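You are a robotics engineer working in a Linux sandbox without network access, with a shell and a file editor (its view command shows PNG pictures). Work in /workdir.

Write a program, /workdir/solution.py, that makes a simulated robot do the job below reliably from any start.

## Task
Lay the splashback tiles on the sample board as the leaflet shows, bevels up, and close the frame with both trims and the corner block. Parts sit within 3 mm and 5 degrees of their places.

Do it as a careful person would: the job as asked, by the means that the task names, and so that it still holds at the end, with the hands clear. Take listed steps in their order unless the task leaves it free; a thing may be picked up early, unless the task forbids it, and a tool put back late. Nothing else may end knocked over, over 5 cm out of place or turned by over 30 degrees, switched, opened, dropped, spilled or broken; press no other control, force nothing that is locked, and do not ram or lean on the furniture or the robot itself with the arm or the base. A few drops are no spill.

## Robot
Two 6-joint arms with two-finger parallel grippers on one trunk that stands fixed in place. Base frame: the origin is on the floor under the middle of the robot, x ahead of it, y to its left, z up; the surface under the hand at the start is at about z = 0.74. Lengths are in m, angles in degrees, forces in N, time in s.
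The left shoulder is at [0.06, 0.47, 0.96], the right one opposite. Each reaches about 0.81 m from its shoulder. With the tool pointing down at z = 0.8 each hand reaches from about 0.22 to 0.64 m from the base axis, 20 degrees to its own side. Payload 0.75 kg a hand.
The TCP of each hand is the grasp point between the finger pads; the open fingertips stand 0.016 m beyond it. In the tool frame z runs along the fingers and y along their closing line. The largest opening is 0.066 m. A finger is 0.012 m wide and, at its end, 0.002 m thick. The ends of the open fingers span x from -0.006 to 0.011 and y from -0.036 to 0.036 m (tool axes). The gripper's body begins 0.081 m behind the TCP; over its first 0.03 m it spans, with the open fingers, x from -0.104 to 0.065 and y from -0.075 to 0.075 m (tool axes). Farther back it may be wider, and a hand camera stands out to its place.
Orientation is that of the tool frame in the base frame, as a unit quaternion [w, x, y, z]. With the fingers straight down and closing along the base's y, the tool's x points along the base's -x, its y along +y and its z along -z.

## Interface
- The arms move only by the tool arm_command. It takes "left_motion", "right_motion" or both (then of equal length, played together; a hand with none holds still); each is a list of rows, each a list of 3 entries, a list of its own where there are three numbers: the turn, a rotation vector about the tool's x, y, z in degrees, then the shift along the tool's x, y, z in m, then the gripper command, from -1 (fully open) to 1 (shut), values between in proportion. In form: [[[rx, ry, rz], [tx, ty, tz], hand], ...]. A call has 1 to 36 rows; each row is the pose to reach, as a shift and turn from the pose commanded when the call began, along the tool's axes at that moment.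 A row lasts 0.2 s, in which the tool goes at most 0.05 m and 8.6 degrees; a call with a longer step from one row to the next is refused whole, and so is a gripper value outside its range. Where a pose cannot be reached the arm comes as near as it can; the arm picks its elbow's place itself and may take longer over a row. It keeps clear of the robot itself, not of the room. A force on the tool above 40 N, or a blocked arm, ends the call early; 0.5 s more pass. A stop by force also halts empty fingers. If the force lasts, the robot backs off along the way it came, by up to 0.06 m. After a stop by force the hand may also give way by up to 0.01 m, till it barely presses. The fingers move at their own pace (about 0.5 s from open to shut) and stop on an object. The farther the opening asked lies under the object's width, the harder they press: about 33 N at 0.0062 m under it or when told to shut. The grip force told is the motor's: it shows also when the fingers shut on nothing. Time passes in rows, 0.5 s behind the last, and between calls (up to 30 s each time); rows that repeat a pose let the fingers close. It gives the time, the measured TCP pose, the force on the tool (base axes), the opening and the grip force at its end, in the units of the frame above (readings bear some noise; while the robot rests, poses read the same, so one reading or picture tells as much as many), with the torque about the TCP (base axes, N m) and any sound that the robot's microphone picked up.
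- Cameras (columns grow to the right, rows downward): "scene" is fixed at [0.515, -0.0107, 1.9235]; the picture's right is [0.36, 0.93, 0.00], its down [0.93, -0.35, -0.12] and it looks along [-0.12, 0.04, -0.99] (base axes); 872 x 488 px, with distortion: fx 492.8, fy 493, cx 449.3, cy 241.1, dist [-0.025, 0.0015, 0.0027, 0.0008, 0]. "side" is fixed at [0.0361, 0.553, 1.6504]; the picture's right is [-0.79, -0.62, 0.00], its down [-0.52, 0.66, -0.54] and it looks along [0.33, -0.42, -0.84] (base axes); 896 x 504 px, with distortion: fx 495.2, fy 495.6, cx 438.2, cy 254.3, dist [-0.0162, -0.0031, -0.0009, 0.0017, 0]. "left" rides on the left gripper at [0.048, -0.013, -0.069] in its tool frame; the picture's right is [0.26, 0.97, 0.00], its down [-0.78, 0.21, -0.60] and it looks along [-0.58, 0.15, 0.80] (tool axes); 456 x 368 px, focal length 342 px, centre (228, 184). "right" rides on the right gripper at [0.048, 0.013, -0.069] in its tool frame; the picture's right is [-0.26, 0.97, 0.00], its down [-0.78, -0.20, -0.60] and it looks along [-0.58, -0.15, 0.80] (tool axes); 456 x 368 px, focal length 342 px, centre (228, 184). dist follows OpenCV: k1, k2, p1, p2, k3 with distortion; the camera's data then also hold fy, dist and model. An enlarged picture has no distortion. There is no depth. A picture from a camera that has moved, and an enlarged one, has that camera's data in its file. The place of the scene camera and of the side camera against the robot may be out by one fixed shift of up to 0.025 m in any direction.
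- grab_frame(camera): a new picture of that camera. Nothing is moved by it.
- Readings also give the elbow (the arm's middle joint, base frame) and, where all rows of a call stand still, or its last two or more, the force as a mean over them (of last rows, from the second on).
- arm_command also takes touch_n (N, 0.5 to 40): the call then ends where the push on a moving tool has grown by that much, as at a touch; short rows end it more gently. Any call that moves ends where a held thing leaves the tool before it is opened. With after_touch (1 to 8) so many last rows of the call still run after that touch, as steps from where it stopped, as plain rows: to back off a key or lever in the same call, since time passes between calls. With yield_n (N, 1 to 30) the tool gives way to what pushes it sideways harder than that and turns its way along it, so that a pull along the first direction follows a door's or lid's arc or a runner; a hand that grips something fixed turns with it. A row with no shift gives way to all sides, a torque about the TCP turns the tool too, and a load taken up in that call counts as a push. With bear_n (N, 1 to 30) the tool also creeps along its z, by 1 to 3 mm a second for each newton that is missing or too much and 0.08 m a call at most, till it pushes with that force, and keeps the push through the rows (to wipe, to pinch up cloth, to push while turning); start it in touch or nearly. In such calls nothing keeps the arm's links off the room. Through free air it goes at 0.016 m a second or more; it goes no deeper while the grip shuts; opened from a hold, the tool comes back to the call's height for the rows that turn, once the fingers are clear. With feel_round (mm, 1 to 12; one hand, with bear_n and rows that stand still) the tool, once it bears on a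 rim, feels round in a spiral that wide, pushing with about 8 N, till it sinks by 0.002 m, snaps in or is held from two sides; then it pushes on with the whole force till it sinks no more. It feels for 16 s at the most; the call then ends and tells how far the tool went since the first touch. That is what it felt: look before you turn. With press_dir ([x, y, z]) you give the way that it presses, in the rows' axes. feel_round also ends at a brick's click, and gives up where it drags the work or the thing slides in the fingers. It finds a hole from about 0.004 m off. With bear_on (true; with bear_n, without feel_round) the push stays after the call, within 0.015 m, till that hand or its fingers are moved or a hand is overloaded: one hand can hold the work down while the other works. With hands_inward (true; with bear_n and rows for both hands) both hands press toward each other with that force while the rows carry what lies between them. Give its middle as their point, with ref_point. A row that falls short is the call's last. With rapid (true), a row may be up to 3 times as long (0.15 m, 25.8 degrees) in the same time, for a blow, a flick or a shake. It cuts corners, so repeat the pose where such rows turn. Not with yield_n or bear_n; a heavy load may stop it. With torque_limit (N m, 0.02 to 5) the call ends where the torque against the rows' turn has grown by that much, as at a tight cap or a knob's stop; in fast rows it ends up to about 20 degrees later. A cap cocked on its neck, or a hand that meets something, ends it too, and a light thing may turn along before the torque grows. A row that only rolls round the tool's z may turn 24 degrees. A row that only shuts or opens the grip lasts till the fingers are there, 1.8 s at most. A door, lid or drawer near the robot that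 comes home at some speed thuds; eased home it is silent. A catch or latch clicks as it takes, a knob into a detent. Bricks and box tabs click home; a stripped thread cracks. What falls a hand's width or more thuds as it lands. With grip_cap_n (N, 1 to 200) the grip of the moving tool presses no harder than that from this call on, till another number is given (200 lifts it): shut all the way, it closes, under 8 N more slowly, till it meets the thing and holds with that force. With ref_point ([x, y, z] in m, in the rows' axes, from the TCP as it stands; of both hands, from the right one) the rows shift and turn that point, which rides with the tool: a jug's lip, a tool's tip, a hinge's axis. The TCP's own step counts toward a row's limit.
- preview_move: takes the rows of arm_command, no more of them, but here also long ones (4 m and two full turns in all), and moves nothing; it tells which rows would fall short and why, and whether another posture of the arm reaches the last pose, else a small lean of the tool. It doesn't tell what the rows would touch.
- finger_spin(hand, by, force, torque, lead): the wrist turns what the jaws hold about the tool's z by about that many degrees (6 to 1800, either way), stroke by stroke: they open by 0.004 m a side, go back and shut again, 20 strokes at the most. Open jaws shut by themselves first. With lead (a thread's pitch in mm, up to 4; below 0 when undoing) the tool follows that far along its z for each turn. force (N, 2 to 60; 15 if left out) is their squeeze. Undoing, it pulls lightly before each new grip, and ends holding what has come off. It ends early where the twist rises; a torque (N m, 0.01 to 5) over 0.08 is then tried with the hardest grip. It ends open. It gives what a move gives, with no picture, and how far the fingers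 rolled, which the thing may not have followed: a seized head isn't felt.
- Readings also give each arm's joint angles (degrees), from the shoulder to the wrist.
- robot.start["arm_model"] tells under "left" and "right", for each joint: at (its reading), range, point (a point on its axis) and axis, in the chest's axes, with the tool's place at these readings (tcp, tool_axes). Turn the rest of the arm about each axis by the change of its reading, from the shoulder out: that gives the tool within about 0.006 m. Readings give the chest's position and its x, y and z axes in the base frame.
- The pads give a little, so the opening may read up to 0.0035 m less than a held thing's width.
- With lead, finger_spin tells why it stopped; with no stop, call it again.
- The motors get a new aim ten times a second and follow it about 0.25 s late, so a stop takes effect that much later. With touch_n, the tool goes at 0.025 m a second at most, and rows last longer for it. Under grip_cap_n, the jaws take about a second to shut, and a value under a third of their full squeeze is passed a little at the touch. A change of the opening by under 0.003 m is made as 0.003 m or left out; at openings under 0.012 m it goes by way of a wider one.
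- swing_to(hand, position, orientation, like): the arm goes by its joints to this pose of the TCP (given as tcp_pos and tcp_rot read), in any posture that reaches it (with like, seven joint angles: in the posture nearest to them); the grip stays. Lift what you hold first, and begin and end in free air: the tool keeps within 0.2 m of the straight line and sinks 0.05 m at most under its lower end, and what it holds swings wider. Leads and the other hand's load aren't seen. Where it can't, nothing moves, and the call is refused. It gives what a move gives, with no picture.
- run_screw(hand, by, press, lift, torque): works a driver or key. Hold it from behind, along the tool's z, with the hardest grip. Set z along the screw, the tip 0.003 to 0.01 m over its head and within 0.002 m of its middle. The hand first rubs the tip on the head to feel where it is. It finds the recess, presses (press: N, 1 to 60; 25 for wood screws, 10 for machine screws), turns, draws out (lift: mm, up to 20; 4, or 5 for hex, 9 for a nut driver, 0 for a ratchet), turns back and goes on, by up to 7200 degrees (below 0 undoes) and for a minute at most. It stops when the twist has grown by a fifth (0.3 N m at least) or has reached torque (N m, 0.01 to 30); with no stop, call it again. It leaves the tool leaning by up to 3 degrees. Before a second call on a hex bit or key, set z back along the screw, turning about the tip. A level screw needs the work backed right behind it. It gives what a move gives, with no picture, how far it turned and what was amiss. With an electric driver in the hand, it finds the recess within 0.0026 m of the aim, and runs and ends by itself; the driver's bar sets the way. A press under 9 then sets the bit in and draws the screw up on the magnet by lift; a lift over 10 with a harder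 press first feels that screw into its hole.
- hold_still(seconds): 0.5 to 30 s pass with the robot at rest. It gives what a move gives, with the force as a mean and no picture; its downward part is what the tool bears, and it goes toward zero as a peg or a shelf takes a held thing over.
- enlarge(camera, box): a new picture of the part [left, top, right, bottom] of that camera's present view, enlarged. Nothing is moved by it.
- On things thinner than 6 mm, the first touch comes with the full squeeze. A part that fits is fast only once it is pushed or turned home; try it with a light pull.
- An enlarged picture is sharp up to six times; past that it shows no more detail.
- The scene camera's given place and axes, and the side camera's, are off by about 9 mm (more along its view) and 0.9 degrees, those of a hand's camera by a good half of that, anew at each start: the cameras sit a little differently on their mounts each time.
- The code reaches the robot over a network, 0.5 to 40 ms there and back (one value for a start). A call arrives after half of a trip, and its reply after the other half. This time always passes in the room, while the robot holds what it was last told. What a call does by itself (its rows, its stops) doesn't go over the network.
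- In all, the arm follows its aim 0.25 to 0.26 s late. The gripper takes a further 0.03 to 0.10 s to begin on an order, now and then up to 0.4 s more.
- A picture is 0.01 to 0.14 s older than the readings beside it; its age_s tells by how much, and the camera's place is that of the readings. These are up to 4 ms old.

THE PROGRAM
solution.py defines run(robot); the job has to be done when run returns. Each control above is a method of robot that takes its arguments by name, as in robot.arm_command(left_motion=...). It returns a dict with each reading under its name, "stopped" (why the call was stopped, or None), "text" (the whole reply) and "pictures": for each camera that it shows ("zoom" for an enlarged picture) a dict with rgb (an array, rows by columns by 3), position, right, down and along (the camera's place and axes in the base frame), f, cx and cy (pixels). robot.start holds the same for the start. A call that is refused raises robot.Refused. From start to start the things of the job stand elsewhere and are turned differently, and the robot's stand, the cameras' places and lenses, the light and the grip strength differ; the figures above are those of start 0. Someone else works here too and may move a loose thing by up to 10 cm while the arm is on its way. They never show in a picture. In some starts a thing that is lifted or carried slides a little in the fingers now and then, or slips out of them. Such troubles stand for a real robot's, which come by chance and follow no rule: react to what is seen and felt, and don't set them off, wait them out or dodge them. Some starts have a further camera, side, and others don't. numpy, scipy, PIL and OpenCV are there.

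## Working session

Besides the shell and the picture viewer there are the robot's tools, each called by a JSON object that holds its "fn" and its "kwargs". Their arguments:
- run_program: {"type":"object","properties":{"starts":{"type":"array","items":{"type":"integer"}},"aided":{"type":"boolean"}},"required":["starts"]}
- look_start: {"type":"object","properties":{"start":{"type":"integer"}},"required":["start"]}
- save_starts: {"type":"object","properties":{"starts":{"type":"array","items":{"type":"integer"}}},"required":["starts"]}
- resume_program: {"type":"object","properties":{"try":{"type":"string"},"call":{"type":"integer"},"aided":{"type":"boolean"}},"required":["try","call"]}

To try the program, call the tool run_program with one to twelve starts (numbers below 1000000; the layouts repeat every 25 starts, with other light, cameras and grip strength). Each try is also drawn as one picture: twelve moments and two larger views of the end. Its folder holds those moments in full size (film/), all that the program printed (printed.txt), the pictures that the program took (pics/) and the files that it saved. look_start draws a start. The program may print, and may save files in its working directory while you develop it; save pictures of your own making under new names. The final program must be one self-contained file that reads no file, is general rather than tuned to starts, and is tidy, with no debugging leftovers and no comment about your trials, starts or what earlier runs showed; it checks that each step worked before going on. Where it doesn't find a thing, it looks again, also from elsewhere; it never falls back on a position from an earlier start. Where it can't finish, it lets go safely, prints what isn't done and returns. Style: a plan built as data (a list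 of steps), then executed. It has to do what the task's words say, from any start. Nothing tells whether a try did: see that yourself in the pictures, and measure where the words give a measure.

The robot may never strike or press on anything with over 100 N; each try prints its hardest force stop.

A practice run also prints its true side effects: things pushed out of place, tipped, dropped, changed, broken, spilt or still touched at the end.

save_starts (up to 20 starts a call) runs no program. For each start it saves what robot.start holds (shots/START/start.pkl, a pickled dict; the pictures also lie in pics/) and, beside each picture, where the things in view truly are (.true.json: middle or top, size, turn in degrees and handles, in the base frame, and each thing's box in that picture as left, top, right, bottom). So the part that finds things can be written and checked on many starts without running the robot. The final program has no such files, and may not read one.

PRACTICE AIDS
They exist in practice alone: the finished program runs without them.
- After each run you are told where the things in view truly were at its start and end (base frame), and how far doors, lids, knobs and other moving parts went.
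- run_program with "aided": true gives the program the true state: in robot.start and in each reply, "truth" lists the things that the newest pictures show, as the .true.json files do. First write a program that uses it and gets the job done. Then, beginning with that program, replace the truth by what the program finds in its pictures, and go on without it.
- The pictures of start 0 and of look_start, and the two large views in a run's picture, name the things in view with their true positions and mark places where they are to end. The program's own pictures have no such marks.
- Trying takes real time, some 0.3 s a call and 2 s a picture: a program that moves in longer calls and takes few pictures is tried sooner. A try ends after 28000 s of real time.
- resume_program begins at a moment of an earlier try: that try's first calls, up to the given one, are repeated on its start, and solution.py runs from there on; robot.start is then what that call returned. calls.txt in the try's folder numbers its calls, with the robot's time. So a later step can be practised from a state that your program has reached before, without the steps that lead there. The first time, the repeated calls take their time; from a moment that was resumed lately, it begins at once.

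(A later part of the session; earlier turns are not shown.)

```bash
cd /workdir && ls && wc -l src/*.py
```

```text
__pycache__
dev_board0.py
devlib.py
e1.py
e2.py
e3.py
e4.py
ed.py
lib0.py
mk.sh
mont.py
mont2.py
pics
runs
shots
show.py
simall.sh
sm.py
solution.py
src
start0
t1.py
t10.py
t11.py
t12.py
t13.py
t14.py
t15.py
t16.py
t17.py
t18.py
t19.py
t2.py
t20.py
t21.py
t22.py
t23.py
t24.py
t25.py
t26.py
t27.py
t28.py
t29.py
t3.py
t30.py
t31.py
t4.py
t5.py
t6.py
t7.py
t8.py
t9.py
thr.py
tr.sh
v
x1.py
x2.py
x3.py
x4.py
x_common.py
x_dev.py
x_drop.py
x_exp.py
x_pins.py
   105 src/a_base.py
   152 src/b_shapes.py
   239 src/c_fit.py
    78 src/d1_find.py
   282 src/d2_room.py
    73 src/e_fingers.py
    50 src/f_kin.py
   177 src/g_arm.py
   349 src/h_plan.py
   322 src/i_hands.py
   238 src/j_job.py
  2065 total
```

```bash
cd /workdir && cat src/j_job.py
```

```text
# ---------------------------------------------------------------- the plan

PITCH = 49.5 * MM
# Tiles are aimed a little toward the fixed trims, which leaves the loose trims room.
SNUG = np.array([1.2, 0.7]) * MM
# (cost, height) at which to let go on the pins: low, unless the fingers would meet the tiles.
PIN_DROPS = [(0, 3.5 * MM), (1.3, 5 * MM), (2.6, 6.5 * MM), (4, 8 * MM)]


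@dataclass(frozen=True)
class Slot:
    """A part's place in the board's frame."""
    kind: str
    x: float
    y: float
    yaw: float
    where: str

    def __str__(self):
        return f"the {self.kind} {self.where}"


@dataclass(frozen=True)
class Step:
    action: str
    slots: tuple = ()
    aside: float = 0.0


def tile_row(number, *kinds):
    """The slots of a row, from left to right; rows count from the far trim."""
    slots, left = [], 3 * PITCH - SPAN / 2
    for kind in kinds:
        length = PITCH if kind == "half tile" else 2 * PITCH
        slots.append(Slot(kind, (2.5 - number) * PITCH - DEPTH / 2, left - length / 2, 90 * DEG,
                          f"in row {number}, place {len(slots) + 1}"))
        left -= length
    return tuple(slots)


ROWS = (tile_row(1, "black tile", "black tile", "black tile"),
        tile_row(2, "half tile", "grey tile", "grey tile", "half tile"),
        tile_row(3, "black tile", "green tile", "black tile"),
        tile_row(4, "half tile", "grey tile", "grey tile", "half tile"))
FRAME = (Slot("corner block", NEAR_LINE, RIGHT_LINE, 0.0, "on the corner pin"),
         Slot("long trim", NEAR_LINE, -SPAN / 2, 90 * DEG, "on the near pins"),
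         Slot("short trim", -DEPTH / 2, RIGHT_LINE, 0.0, "on the right pins"))
SLOTS = sum(ROWS, ()) + FRAME

# The pins leave no room to bring the last row's right half tile in last: it goes in early and a
# little aside, and the check of the row pushes it home.
PLAN = [Step("prepare"),
        *(step for row in ROWS[:3] for step in (*(Step("lay", (slot,)) for slot in row), Step("check", row))),
        Step("lay", ROWS[3][:1]),
        Step("lay", ROWS[3][3:], aside=-3.7 * MM),
        Step("lay", ROWS[3][1:2]),
        Step("lay", ROWS[3][2:3]),
        Step("check", sum(ROWS, ())),
        *(Step("pin", (slot,)) for slot in FRAME),
        Step("check", SLOTS)]


# ---------------------------------------------------------------- doing it

class Job:
    """Each action works from what the room is known to hold, so it can be begun again after trouble."""

    def __init__(self, robot):
        self.room = Room(robot)
        self.hands = Hands(robot, self.room)
        self.planner = self.hands.planner
        self.mishaps = (Trouble, robot.Refused)

    def place(self, slot, offset=(0, 0)):
        return self.room.board.pose @ flat(slot.x + offset[0], slot.y + offset[1], SLAB, slot.yaw)

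    def misfit(self, part, pose):
        """How far each corner lies from where this pose would have it, in the board's axes."""
        pose = min((pose @ turned for turned in part.shape.turns), key=lambda p: -p[:3, 0] @ part.pose[:3, 0])
        return (apply(part.pose, part.shape.corners) - apply(pose, part.shape.corners)) @ self.room.board.pose[:3, :3]

    def fills(self, part, slot, tolerance):
        misfit = self.misfit(part, self.place(slot))
        return part.kind == slot.kind and np.linalg.norm(misfit.mean(0)) < tolerance and np.abs(misfit).max() < 7 * MM

    def unfinished(self, slots):
        return [slot for slot in slots if not any(self.fills(part, slot, 3 * MM) for part in self.room.parts)]

    def survey(self, part=None):
        """Takes the arms out of the way and looks at the whole table, or at a part and, if it is there, the board."""
        for arm in self.hands.arms:
            self.hands.park(arm)
        if part is None:
            return self.room.survey()
        points = apply(part.pose, part.shape.corners)
        if self.room.support(part.place) > TABLE_Z:
            return self.room.survey(np.vstack([points, [self.place(slot)[:3, 3] for slot in SLOTS]]))
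        return self.room.survey(np.vstack([points - 0.03, points + 0.03]))

    def settled(self, part, besides=None):
        return any(self.fills(part, slot, 6 * MM) for slot in SLOTS if slot != besides)

    def aside(self, part):
        return self.room.rests(part) and self.room.support(part.place) == TABLE_Z

    def candidates(self, slot):
        """The parts that are free to go into the slot; one that lies on the board or on another comes alone."""
        def free():
            return [part for part in self.room.parts if part.kind == slot.kind and not self.settled(part, slot)]

        if self.room.stale or not free():
            self.survey()
            if self.room.missing(*STOCK):
                self.hands.scout()
        if not free():
            raise Trouble(f"no {slot.kind} is seen")
        parts = sorted(free(), key=lambda part: (self.aside(part), np.linalg.norm(part.place - self.place(slot)[:3, 3])))
        return parts if self.aside(parts[0]) else parts[:1]

    def clearing(self, wanted):
        """A carry that takes a stray part, other than the wanted ones, to a free place on the table."""
        for part in self.room.parts:
            if not (part in wanted or self.aside(part) or self.settled(part)):
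                spots = (spot for spot in self.planner.free_spots(part) if spot.pose[2, 3] == TABLE_Z)
                carry = self.planner.carry([part], list(itertools.islice(spots, 60)))
                if carry:
                    return carry
        return None

    def fetch(self, parts, spots):
        """Carries one of the parts on its way, else clears that way, else drags one to where it can be taken."""
        carry = self.planner.carry(parts, spots) or self.clearing(parts)
        if carry:
            self.hands.carry(carry)
            return self.survey(carry.part)
        strokes = {part: self.planner.drag(part, spots) for part in parts}
        stroke = cheapest(filter(None, strokes.values()))
        if stroke is None:
            raise Trouble(f"no {parts[0].kind} can be reached")
        part = next(part for part in parts if strokes[part] is stroke)
        self.hands.inspect(stroke.arm, part, stroke.start[:3, :3])
        stroke = self.planner.drag(part, spots) or stroke
        self.hands.bear_on(stroke)
        part.pose = shifted(part.pose, stroke.shift)
        return self.survey(part)

    def prepare(self, step):
        self.survey()
        for arm in self.hands.arms[::-1]:
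            self.hands.calibrate(arm)

    def lay(self, step):
        """Brings a tile near its slot and pushes it home; tells whether anything had to be moved."""
        slot, = step.slots
        goal, nudges = self.place(slot, SNUG + (0, step.aside)), 0
        for moves in range(20):
            tile, *_ = tiles = self.candidates(slot)
            misfit = self.misfit(tile, goal) / MM
            off = np.abs(misfit.mean(0)[:2])
            near = np.abs(misfit).max() < 4.5 and self.room.rests(tile)
            if near and (nudges == 4 or (misfit[:, :2] > (-1.6, -1.1)).all() and misfit[:, 1].max() < 1.7):
                return moves > 0
            push = self.planner.push(tile, goal, 0.4 * MM * nudges) if off.min() < 15 and off.max() < 115 else None
            if push:
                self.hands.push(tile, *push)
                self.survey(tile)
                nudges += near
            elif near:
                return moves > 0
            else:
                self.fetch(tiles, self.planner.staging(tile, goal))
        raise Trouble(f"{slot} does not go home")

    def pin(self, step):
        """Sets a trim or the block on its pins and presses it down, which tells whether it is seated."""
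        slot, = step.slots
        for _ in range(10):
            part, = self.candidates(slot)
            if np.abs(self.misfit(part, self.place(slot))).max() > 2.5 * MM:
                self.fetch([part], [Spot(cost, self.place(slot), drop) for cost, drop in PIN_DROPS])
                continue
            heights = []
            for hole in part.shape.holes:
                stroke = self.planner.press(part, [(1 - share, share * hole) for share in (0.85, 0.6, 0.3, 0)], 0 * UP)
                if stroke is None:
                    raise Trouble(f"{slot} cannot be pressed")
                heights.append(self.hands.bear_on(stroke))
            if max(heights) < 2.2 * MM:
                return True
            part.pose = shifted(part.pose, UP * max(np.mean(heights), 3 * MM))
        raise Trouble(f"{slot} does not go down")

    def check(self, step):
        """Looks at the whole table from above, and puts right what is amiss in these slots."""
        for _ in range(3):
            self.survey()
            amiss = [self.lay(Step("lay", (slot,))) for slot in step.slots if slot not in FRAME]
            amiss += [self.pin(Step("pin", (slot,))) for slot in self.unfinished(step.slots) if slot in FRAME]
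            if not any(amiss):
                break

    def let_go(self):
        """Sets down whatever is still held, and takes the hands away."""
        self.room.stale = True
        for arm in self.hands.arms:
            for _ in range(3):
                try:
                    if arm.busy and arm.calibrated:
                        self.hands.withdraw(arm)
                        self.hands.put_aside(arm)
                    self.hands.park(arm)
                except self.mishaps as mishap:
                    print(f"While letting go: {mishap}.")

    def do(self, step):
        """Does a step, beginning it again from a new look after trouble; tells whether that worked."""
        for attempt in range(9):
            try:
                if attempt == 4:
                    self.prepare(step)
                getattr(self, step.action)(step)
                return True
            except self.mishaps as mishap:
                print(f"Trouble: {mishap}.")
                self.let_go()
        return False


def run(robot):
    job = Job(robot)
    for step in PLAN:
        if not job.do(step) and step.action != "check":
            break
    job.let_go()
    left = job.unfinished(SLOTS) if job.room.board else SLOTS
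    print("Not done: " + "; ".join(map(str, left)) + "." if left else "All tiles are laid and the frame is closed.")
```

```bash
cd /workdir && cat src/a_base.py src/b_shapes.py src/c_fit.py
```

```text
"""Lays the splashback sample: four rows of tiles, then the corner block and both trims."""
import itertools
from dataclasses import dataclass
from functools import cached_property

import cv2
import numpy as np
from scipy.linalg import block_diag
from scipy.optimize import linprog
from scipy.spatial.transform import Rotation

MM = 1e-3
DEG = np.pi / 180
TABLE_Z = 0.74
UP = np.array([0.0, 0.0, 1.0])


# ---------------------------------------------------------------- geometry

def turn(vector):
    return cv2.Rodrigues(np.asarray(vector, float))[0]


def turn_vector(rotation):
    return Rotation.from_matrix(rotation).as_rotvec()


def rot_x(a):
    c, s = np.cos(a), np.sin(a)
    return np.array([[1, 0, 0], [0, c, -s], [0, s, c]])


def rot_y(a):
    c, s = np.cos(a), np.sin(a)
    return np.array([[c, 0, s], [0, 1, 0], [-s, 0, c]])


def rot_z(a):
    c, s = np.cos(a), np.sin(a)
    return np.array([[c, -s, 0], [s, c, 0], [0, 0, 1]])


def frame(rotation=None, place=(0, 0, 0)):
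    pose = np.eye(4)
    if rotation is not None:
        pose[:3, :3] = rotation
    pose[:3, 3] = place
    return pose


def flat(x, y, z, yaw=0.0):
    return frame(rot_z(yaw), (x, y, z))


def inverse(pose):
    return frame(pose[:3, :3].T, -pose[:3, :3].T @ pose[:3, 3])


def apply(pose, points):
    return np.asarray(points) @ pose[:3, :3].T + pose[:3, 3]


def shifted(pose, shift):
    return frame(pose[:3, :3], pose[:3, 3] + shift)


def nudged(pose, step):
    """The pose moved by step: a shift, then a turn about its own origin, both in outer axes."""
    return frame(turn(step[3:]) @ pose[:3, :3], pose[:3, 3] + step[:3])


def difference(pose, origin):
    """The step that nudges origin to pose."""
    return np.r_[pose[:3, 3] - origin[:3, 3], turn_vector(pose[:3, :3] @ origin[:3, :3].T)]


def rates(function, values):
    """How the pose that the function gives changes with each of the values."""
    pose = function(values)
    return np.array([difference(function(values + step), pose) / 1e-6 for step in np.eye(len(values)) * 1e-6]).T


def yaw_of(pose):
    return np.arctan2(pose[1, 0], pose[0, 0])


def wrap(angle, period=2 * np.pi):
    return (angle + period / 2) % period - period / 2


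def unit(vector):
    return vector / (np.linalg.norm(vector, axis=-1, keepdims=True) + 1e-12)


def heading(angle):
    return np.array([np.cos(angle), np.sin(angle), 0.0])


def lattice(xs, ys, zs):
    return list(itertools.product(np.linspace(*xs), np.linspace(*ys), np.linspace(*zs)))


def spread(shift, height, tilt, yaw):
    """Standard deviations of a step, from millimetres and degrees."""
    return np.array([shift * MM, shift * MM, height * MM, tilt * DEG, tilt * DEG, yaw * DEG])


# ---------------------------------------------------------------- the things of the job

# Tints as log(red / green), log(green / blue) under white light.
TINTS = {"wood": (0.20, 0.36), "neutral": (0.0, -0.02), "green": (-0.75, 0.30),
         "blue": (-0.28, -0.22), "oak": (0.34, 0.37), "brass": (0.08, 0.55)}


class Prism:
    """An upright convex solid whose top edge may be bevelled; stations line its sides."""

    def __init__(self, corners, bottom, top, tint, bevel=(0.0, 0.0), pitch=3 * MM):
        corners = np.asarray(corners, float)
        sides = np.roll(corners, -1, 0) - corners
        width, drop = bevel
        self.corners, self.bottom, self.top, self.tint = corners, bottom, top, tint
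        normals, offsets = [UP, -UP], [top, -bottom]
        points, along, outward = [], [], []
        for corner, side in zip(corners, sides):
            length = np.linalg.norm(side)
            tangent = np.r_[side / length, 0.0]
            out = np.cross(tangent, UP)
            start = np.r_[corner, 0.0]
            normals.append(out)
            offsets.append(out @ start)
            if width:
                slope = unit(out * drop + UP * width)
                normals.append(slope)
                offsets.append(slope @ (start + UP * (top - drop)))
            margin = min(length / 2, max(width, 1.5 * MM))
            for t in np.linspace(margin, length - margin, 1 + int((length - 2 * margin) / pitch)):
                foot = start + tangent * t
                crease = foot - out * width + UP * top if width else np.full(3, np.nan)
                points.append([foot + UP * bottom, foot + UP * (top - drop), crease])
                along.append(tangent)
                outward.append(out)
        self.normals, self.offsets = np.array(normals), np.array(offsets)
        self.points, self.along, self.outward = map(np.array, (points, along, outward))
        self.middle = np.r_[corners.mean(0), (bottom + top) / 2]
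        self.radius = np.linalg.norm(np.c_[corners, np.full(len(corners), top)] - self.middle, axis=1).max()

    def depth(self, points):
        """How far each point lies inside; negative outside."""
        return (self.offsets - points @ self.normals.T).min(-1)


def rectangle(x, y, length, width):
    return np.array([(-1, -1), (1, -1), (1, 1), (-1, 1)]) * (length / 2, width / 2) + (x, y)


def circle(x, y, radius, sides=8):
    angles = (np.arange(sides) + 0.5) * 2 * np.pi / sides
    return np.c_[np.cos(angles), np.sin(angles)] * radius / np.cos(np.pi / sides) + (x, y)


@dataclass(eq=False)
class Shape:
    """A thing's solids in its own frame: origin under its middle, x along its length."""
    solids: list
    size: tuple
    holes: tuple = ()

    @property
    def period(self):
        return np.pi if self.size[0] > 1.5 * self.size[1] else np.pi / 2

    @property
    def turns(self):
        return [flat(0, 0, 0, yaw) for yaw in np.arange(0, 6.2, self.period)]

    @property
    def corners(self):
        return np.c_[self.solids[0].corners, np.zeros(4)]

    @cached_property
    def sole(self):
        """Points all over its underside, closer together than a pin is wide."""
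        xs, ys = (np.linspace(-side / 2, side / 2, int(side / (4 * MM)) + 2) for side in self.size[:2])
        return np.array(list(itertools.product(xs, ys, [4 * MM])))


def tile_shape(length, tint):
    size = (length, TILE_WIDTH, TILE_HEIGHT)
    return Shape([Prism(rectangle(0, 0, *size[:2]), 0, TILE_HEIGHT, tint, BEVEL)], size)


def trim_shape(length, width, tint, holes):
    solids = [Prism(rectangle(0, 0, length, width), 0, TRIM_HEIGHT, tint)]
    solids += [Prism(circle(x, 0, HOLE_RADIUS), TRIM_HEIGHT, TRIM_HEIGHT + 0.05 * MM, "hole")
               for x in holes]
    return Shape(solids, (length, width, TRIM_HEIGHT), holes)


def board_shape():
    """Origin: on the table under the inner corner of the two fixed trims; x away, y left."""
    w, top = TRIM_WIDTH, SLAB + 13.1 * MM

    def box(near, far, right, left):
        return np.array([(near, right), (far, right), (far, left), (near, left)]) * MM

    solids = [Prism(box(-216.9, 15.9, -315.5, 15.9), 0, SLAB, "blue"),
              Prism(box(0.2, 15.8, -313.4, 15.8), SLAB, top, "oak"),
              Prism(box(-214.6, -0.8, 0.2, 15.8), SLAB, top, "oak")]
    solids += [Prism(circle(x, y, PIN_RADIUS), SLAB, SLAB + PIN_HEIGHT, "brass", PIN_TIP)
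               for x, y in PINS]
    solids += [Prism(circle(x, y, SCREW_RADIUS), top, top + 0.5 * MM, "neutral") for x, y in SCREWS]
    return Shape(solids, (DEPTH + 2 * w, SPAN + 2 * w, top))


def leaflet_shape():
    """The sheet on its stand, as a wedge: x away, y up, z to the right."""
    side = [(0, 0), (STAND_DEPTH, 0), SHEET_HEIGHT * SHEET_UP[::2]]
    return Shape([Prism(side, -SHEET_WIDTH / 2, SHEET_WIDTH / 2, "neutral")], (STAND_DEPTH, SHEET_HEIGHT, SHEET_WIDTH))


TILE_LENGTH, TILE_WIDTH, TILE_HEIGHT = 98.6 * MM, 49.15 * MM, 9.5 * MM
BEVEL = (6 * MM, 2.3 * MM)
TRIM_WIDTH, TRIM_HEIGHT, HOLE_RADIUS = 16 * MM, 13.4 * MM, 3.7 * MM
DEPTH, SPAN, SLAB = 199 * MM, 297.8 * MM, 11.6 * MM
PIN_RADIUS, PIN_HEIGHT, PIN_TIP = 2.9 * MM, 12 * MM, (1.3 * MM, 1.5 * MM)
LONG_HOLE, SHORT_HOLE = 110 * MM, 70 * MM
SCREW_RADIUS = 4 * MM
NEAR_LINE, RIGHT_LINE = -DEPTH - TRIM_WIDTH / 2, -SPAN - TRIM_WIDTH / 2
PINS = [(NEAR_LINE, RIGHT_LINE)] + [(NEAR_LINE, -SPAN / 2 + s * LONG_HOLE) for s in (-1, 1)] \
    + [(-DEPTH / 2 + s * SHORT_HOLE, RIGHT_LINE) for s in (-1, 1)]
SHEET_WIDTH, SHEET_HEIGHT, SHEET_LEAN, STAND_DEPTH = 0.42, 0.302, 30 * DEG, 0.195
SHEET_UP = np.array([np.sin(SHEET_LEAN), 0, np.cos(SHEET_LEAN)])
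SCREWS = np.array([(8, 8), (8, -148.9), (8, -297.8), (-199, 8)]) * MM
SHAPES = {"black tile": tile_shape(TILE_LENGTH, "neutral"),
          "grey tile": tile_shape(TILE_LENGTH, "neutral"),
          "green tile": tile_shape(TILE_LENGTH, "green"),
          "half tile": tile_shape(TILE_WIDTH, "neutral"),
          "long trim": trim_shape(296.5 * MM, TRIM_WIDTH, "oak", (-LONG_HOLE, LONG_HOLE)),
          "short trim": trim_shape(197.4 * MM, TRIM_WIDTH, "oak", (-SHORT_HOLE, SHORT_HOLE)),
          "corner block": trim_shape(15.5 * MM, 15.5 * MM, "brass", (0.0,)),
          "board": board_shape(),
          "leaflet": leaflet_shape()}


@dataclass(eq=False)
class Thing:
    kind: str
    pose: np.ndarray

    @property
    def shape(self):
        return SHAPES[self.kind]

    @property
    def place(self):
        return self.pose[:3, 3]


# ---------------------------------------------------------------- fitting models to pictures

class View:
    """An undistorted picture, the pixels of it that are of use, and screens that may hide the work."""

    def __init__(self, picture):
        self.rgb = picture["rgb"].astype(np.float32)
        self.f, self.centre = picture["f"], np.array([picture["cx"], picture["cy"]]) - 0.5
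        axes = np.array([picture[name] for name in ("right", "down", "along")], float).T
        self.given = frame(Rotation.from_matrix(axes).as_matrix(), picture["position"])
        self.clear, self.screens = np.ones(self.rgb.shape[:2], np.uint8), []

    def project(self, camera, points):
        local = (points - camera[:3, 3]) @ camera[:3, :3]
        return self.centre + self.f * local[..., :2] / np.maximum(local[..., 2:], 1e-3)

    def rays(self, camera, pixels):
        local = np.c_[(pixels - self.centre) / self.f, np.ones(len(pixels))]
        return unit(local @ camera[:3, :3].T)

    def hide(self, camera, points):
        outline = cv2.convexHull(np.clip(self.project(camera, points), -2e4, 2e4).astype(np.int32))
        cv2.fillConvexPoly(self.clear, outline, 0)

    def sample(self, pixels, image=None):
        """Values of the image at pixels (rows by columns by 2); zero outside it."""
        image = self.rgb if image is None else image
        return cv2.remap(image, pixels.astype(np.float32), None, cv2.INTER_LINEAR)

    def shows(self, pixels):
        if pixels.size == 0:
            return np.zeros(pixels.shape[:-1], bool)
        pixels = np.nan_to_num(pixels, nan=-9.0)
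        return self.sample(pixels.reshape(-1, 1, 2), self.clear).reshape(pixels.shape[:-1]) > 0


def tint_of(rgb):
    logs = np.log(rgb + 6.0)
    return logs[..., :2] - logs[..., 1:]


def cast(eye, rays, things, inset=0.0):
    """Distance to the first solid along each ray, and that solid's tint."""
    distance = np.full(len(rays), np.inf)
    tints = np.tile(TINTS["wood"], (len(rays), 1))
    for thing in things:
        origin = (eye - thing.place) @ thing.pose[:3, :3]
        local = rays @ thing.pose[:3, :3]
        for solid in thing.shape.solids:
            if solid.tint == "hole":
                continue
            to_middle = solid.middle - origin
            near = np.flatnonzero(to_middle @ to_middle - (local @ to_middle) ** 2 < solid.radius ** 2)
            rate = local[near] @ solid.normals.T
            at = (solid.offsets - inset - solid.normals @ origin) / np.where(rate == 0, 1e-12, rate)
            enter = np.where(rate < 0, at, -np.inf).max(1)
            leave = np.where(rate >= 0, at, np.inf).min(1)
            hit = (enter < leave) & (enter > 0) & (enter < distance[near])
            distance[near[hit]] = enter[hit]
            tints[near[hit]] = TINTS[solid.tint]
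    return distance, tints


@dataclass
class Edges:
    """Model points, each with the pixel and the normal of the picture edge found for it.

    A seam, or a side seen against its own tint, may show no edge; all other points are firm.
    """
    view: View
    owner: np.ndarray
    end: np.ndarray
    local: np.ndarray
    pixel: np.ndarray
    normal: np.ndarray
    weight: np.ndarray
    firm: np.ndarray


def find_edges(view, camera, things, reach):
    """Seeks every visible side of the things within reach pixels of where it is expected.

    A side shows up to three parallel lines (foot, shoulder, top of the bevel), which are sought
    together, and only where the tint changes across them as the model says it should.
    """
    solids = [(i, thing, solid) for i, thing in enumerate(things) for solid in thing.shape.solids]
    owner = np.concatenate([np.full(len(s.points), i) for i, _, s in solids])
    end = np.concatenate([np.abs(s.outward[:, 0]) > 0.5 for _, _, s in solids])
    local = np.concatenate([s.points for _, _, s in solids])
    points = np.concatenate([apply(t.pose, s.points) for _, t, s in solids])
    along = np.concatenate([s.along @ t.pose[:3, :3].T for _, t, s in solids])
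    inside = np.concatenate([np.tile(TINTS.get(s.tint, (np.nan, np.nan)), (len(s.points), 1))
                             for _, _, s in solids])
    eye = camera[:3, 3]
    pixels = view.project(camera, points)
    keep = view.shows(pixels[:, 1]) & ((points[:, 1] - eye) @ camera[:3, 2] > 0.03)
    owner, end, local, points, along, inside, pixels = (
        a[keep] for a in (owner, end, local, points, along, inside, pixels))
    rays = np.nan_to_num(points - eye).reshape(-1, 3)
    first, _ = cast(eye, unit(rays), things + view.screens, 0.3 * MM)
    seen = (first > np.linalg.norm(rays, axis=1)).reshape(-1, 3) & ~np.isnan(points[..., 0])
    keep = seen[:, 1]
    owner, end, local, points, along, inside, pixels, seen = (
        a[keep] for a in (owner, end, local, points, along, inside, pixels, seen))
    pixel = pixels[:, 1]
    if len(pixel) == 0:
        return Edges(view, owner, end, local[:, 1], pixel, pixel, np.zeros(0), end)
    tangent = unit(view.project(camera, points[:, 1] + along * MM) - pixel)
    normal = np.c_[-tangent[:, 1], tangent[:, 0]]
    lines = np.where(seen, np.nan_to_num(((pixels - pixel[:, None]) * normal[:, None]).sum(-1)), 0)
    seen &= np.abs(lines) < 30
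    lines = np.where(seen, lines, 0)
    outer = np.maximum(lines[:, 0], 0) + 2.5
    past = view.rays(camera, pixel + normal * outer[:, None])
    distance, outside = cast(eye, past, things + view.screens)
    abutting = eye[2] + past[:, 2] * distance > points[:, 0, 2] + 3 * MM

    pad = int(np.abs(lines).max()) + 6
    steps = np.arange(-reach - pad, reach + pad + 0.1, 0.5)
    track = pixel[:, None] + normal[:, None] * steps[None, :, None]
    profile = sum(view.sample(track + t * tangent[:, None]) for t in (-1.5, -0.5, 0.5, 1.5)) / 4
    free = view.sample(track, view.clear.astype(np.float32))
    slope = np.zeros(track.shape[:2], np.float32)
    slope[:, 2:-2] = np.linalg.norm(profile[:, 4:] - profile[:, :-4], axis=-1)
    slope = cv2.GaussianBlur(slope, (5, 1), 1.0) / (profile.mean((1, 2))[:, None] + 30)
    strength = np.sqrt(slope + 0.02) - np.sqrt(0.02)
    shifts = np.arange(-reach, reach + 0.1, 0.5)
    rows = np.tile(np.arange(len(pixel))[:, None], (1, len(shifts)))

    def at(image, offset):
        return view.sample(np.dstack([(shifts + offset[:, None] - steps[0]) * 2, rows]), image)

    score = sum(at(strength, lines[:, k]) * seen[:, k:k + 1] for k in range(3))
    within, beyond = at(profile, np.full(len(pixel), -2.0)), at(profile, outer)
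    step = np.nan_to_num(outside - inside)
    size = np.linalg.norm(step, axis=1)[:, None]
    change = tint_of(beyond) - tint_of(within)
    share = (change * step[:, None]).sum(-1) / (size ** 2 + 1e-9)
    agreement = np.where(size > 0.1, np.clip((share - 0.15) / 0.4, 0, 1), 0.5)
    darker = np.log((beyond.sum(-1) + 20) / (within.sum(-1) + 20))
    agreement = np.where(np.isnan(inside[:, :1]), np.clip(darker / 0.4, 0, 1), agreement)
    score *= agreement * (at(free, np.full(len(pixel), -3.0)) > 0.99) * (at(free, outer + 1) > 0.99)
    best = np.argmax(score * np.exp(-0.5 * (shifts / reach) ** 2), 1)
    index = np.arange(len(best))
    left, peak, right = (score[index, np.clip(best + k, 0, len(shifts) - 1)] for k in (-1, 0, 1))
    fine = 0.5 * (left - right) / np.minimum(left - 2 * peak + right, -1e-6)
    shift = shifts[best] + 0.5 * np.clip(fine, -1, 1)
    weight = np.clip((peak - 0.08) / 0.3, 0, 1) * (best > 0) * (best < len(shifts) - 1)
    firm = (size[:, 0] > 0.1) & ~abutting | np.isnan(inside[:, 0])
    return Edges(view, owner, end, local[:, 1], pixel + normal * shift[:, None], normal, weight, firm)


@dataclass
class Fit:
    """For each thing, its stations [long sides, ends]: those in sight, those that tell, those on an edge."""
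    camera: np.ndarray
    covariance: np.ndarray
    sighted: dict
    stations: dict
    matched: dict

    def share(self, *things):
        """The part of the things' visible outlines that lies on edges of the picture."""
        return sum(self.matched[t].sum() for t in things) / max(sum(self.stations[t].sum() for t in things), 1)

    def confirms(self, thing, least=10):
        stations, matched = self.stations[thing], self.matched[thing]
        return matched.sum() >= max(least, 0.5 * self.sighted[thing].sum()) and self.share(thing) > 0.6 \
            and (matched >= 0.5 * stations - 1).all()

    def refutes(self, thing):
        return self.stations[thing].sum() >= 20 and self.share(thing) < 0.35


def fit(views, camera, covariance, things, doubts, reaches=(8, 4, 2), start=None, carried=False):
    """Adjusts the camera, and the things that have a doubt (in their own axes), to the views' edges.

    If the last thing is carried along with the camera, its doubt is that of its place in the hand.
    """
    free = [thing for thing in things if thing in doubts]
    priors = [camera] + [thing.pose for thing in free]
    axes = [block_diag(t.pose[:3, :3], t.pose[:3, :3]) / doubts[t] for t in free]
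    information = block_diag(np.linalg.inv(covariance), *(a @ a.T for a in axes))
    if carried:
        link = np.eye(len(information))
        link[-6:, :6] = -rates(lambda step: nudged(camera, step) @ inverse(camera) @ priors[-1], np.zeros(6))
        information = link.T @ information @ link
    column = np.array([6 + 6 * free.index(t) if t in free else -1 for t in things])
    camera = camera if start is None else start
    for reach in reaches:
        found = [find_edges(view, camera, things, reach) for view in views]
        for scale in (reach, reach / 2, reach / 3, reach / 3):
            now = [camera] + [thing.pose for thing in free]
            matrix = information.copy()
            pull = -information @ np.concatenate([difference(a, b) for a, b in zip(now, priors)])
            poses = np.array([thing.pose for thing in things])
            counts = np.zeros((3, len(things), 2))
            for edges in found:
                view, owner = edges.view, edges.owner
                arm = np.einsum("nij,nj->ni", poses[owner, :3, :3], edges.local)
                points = arm + poses[owner, :3, 3]
                seen = (points - camera[:3, 3]) @ camera[:3, :3]
                miss = ((view.project(camera, points) - edges.pixel) * edges.normal).sum(1)
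                rate = np.c_[edges.normal, -(edges.normal * seen[:, :2]).sum(1) / seen[:, 2]]
                rate = rate * view.f / seen[:, 2:] @ camera[:3, :3].T
                jacobian = np.zeros((len(miss), len(pull)))
                jacobian[:, :6] = -np.c_[rate, np.cross(points - camera[:3, 3], rate)]
                moving = np.flatnonzero(column[owner] >= 0)
                jacobian[moving[:, None], column[owner[moving], None] + np.arange(6)] = \
                    np.c_[rate, np.cross(arm, rate)][moving]
                weight = edges.weight * (edges.firm | (edges.weight > 0.45))
                weight /= (1 + (miss / scale) ** 2) ** 2 * max(scale, 1.0) ** 2
                matrix += jacobian.T @ (jacobian * weight[:, None])
                pull -= jacobian.T @ (weight * miss)
                hit = (edges.weight > 0.15) & (np.abs(miss) < np.maximum(1.2, 0.45 * MM * view.f / seen[:, 2]))
                for count, counted in zip(counts, (True, edges.firm | hit, hit)):
                    np.add.at(count, (owner, edges.end.astype(int)), counted)
            step = np.linalg.solve(matrix, pull).reshape(-1, 6)
            camera = nudged(camera, step[0])
            for thing, own in zip(free, step[1:]):
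                thing.pose = nudged(thing.pose, own)
    return Fit(camera, np.linalg.inv(matrix)[:6, :6], *(dict(zip(things, count)) for count in counts))


def align_roughly(view, camera, things, step=5, margin=14):
    """The camera, turned so that the tints of the model lie best on those of the picture."""
    height, width = (n // step for n in view.clear.shape)
    columns, rows = (np.arange(-margin, n + margin) * step + (step - 1) / 2 for n in (width, height))
    pixels = np.dstack(np.meshgrid(columns, rows))
    _, tints = cast(camera[:3, 3], view.rays(camera, pixels.reshape(-1, 2)), things + view.screens)
    model = cv2.GaussianBlur(np.float32(tints.reshape(pixels.shape)), (0, 0), 1.0)
    inner = pixels[margin:-margin, margin:-margin]
    seen = tint_of(view.sample(inner, cv2.blur(view.rgb, (step, step))))
    score = cv2.matchTemplate(model, seen, cv2.TM_CCOEFF_NORMED, mask=np.float32(view.shows(inner)))
    row, column = np.unravel_index(np.argmax(np.nan_to_num(score, nan=-1, posinf=-1, neginf=-1)), score.shape)
    right, down = (np.array([column, row]) - margin) * step / view.f * 0.9
    return camera @ frame(turn([-down, right, 0]))
```

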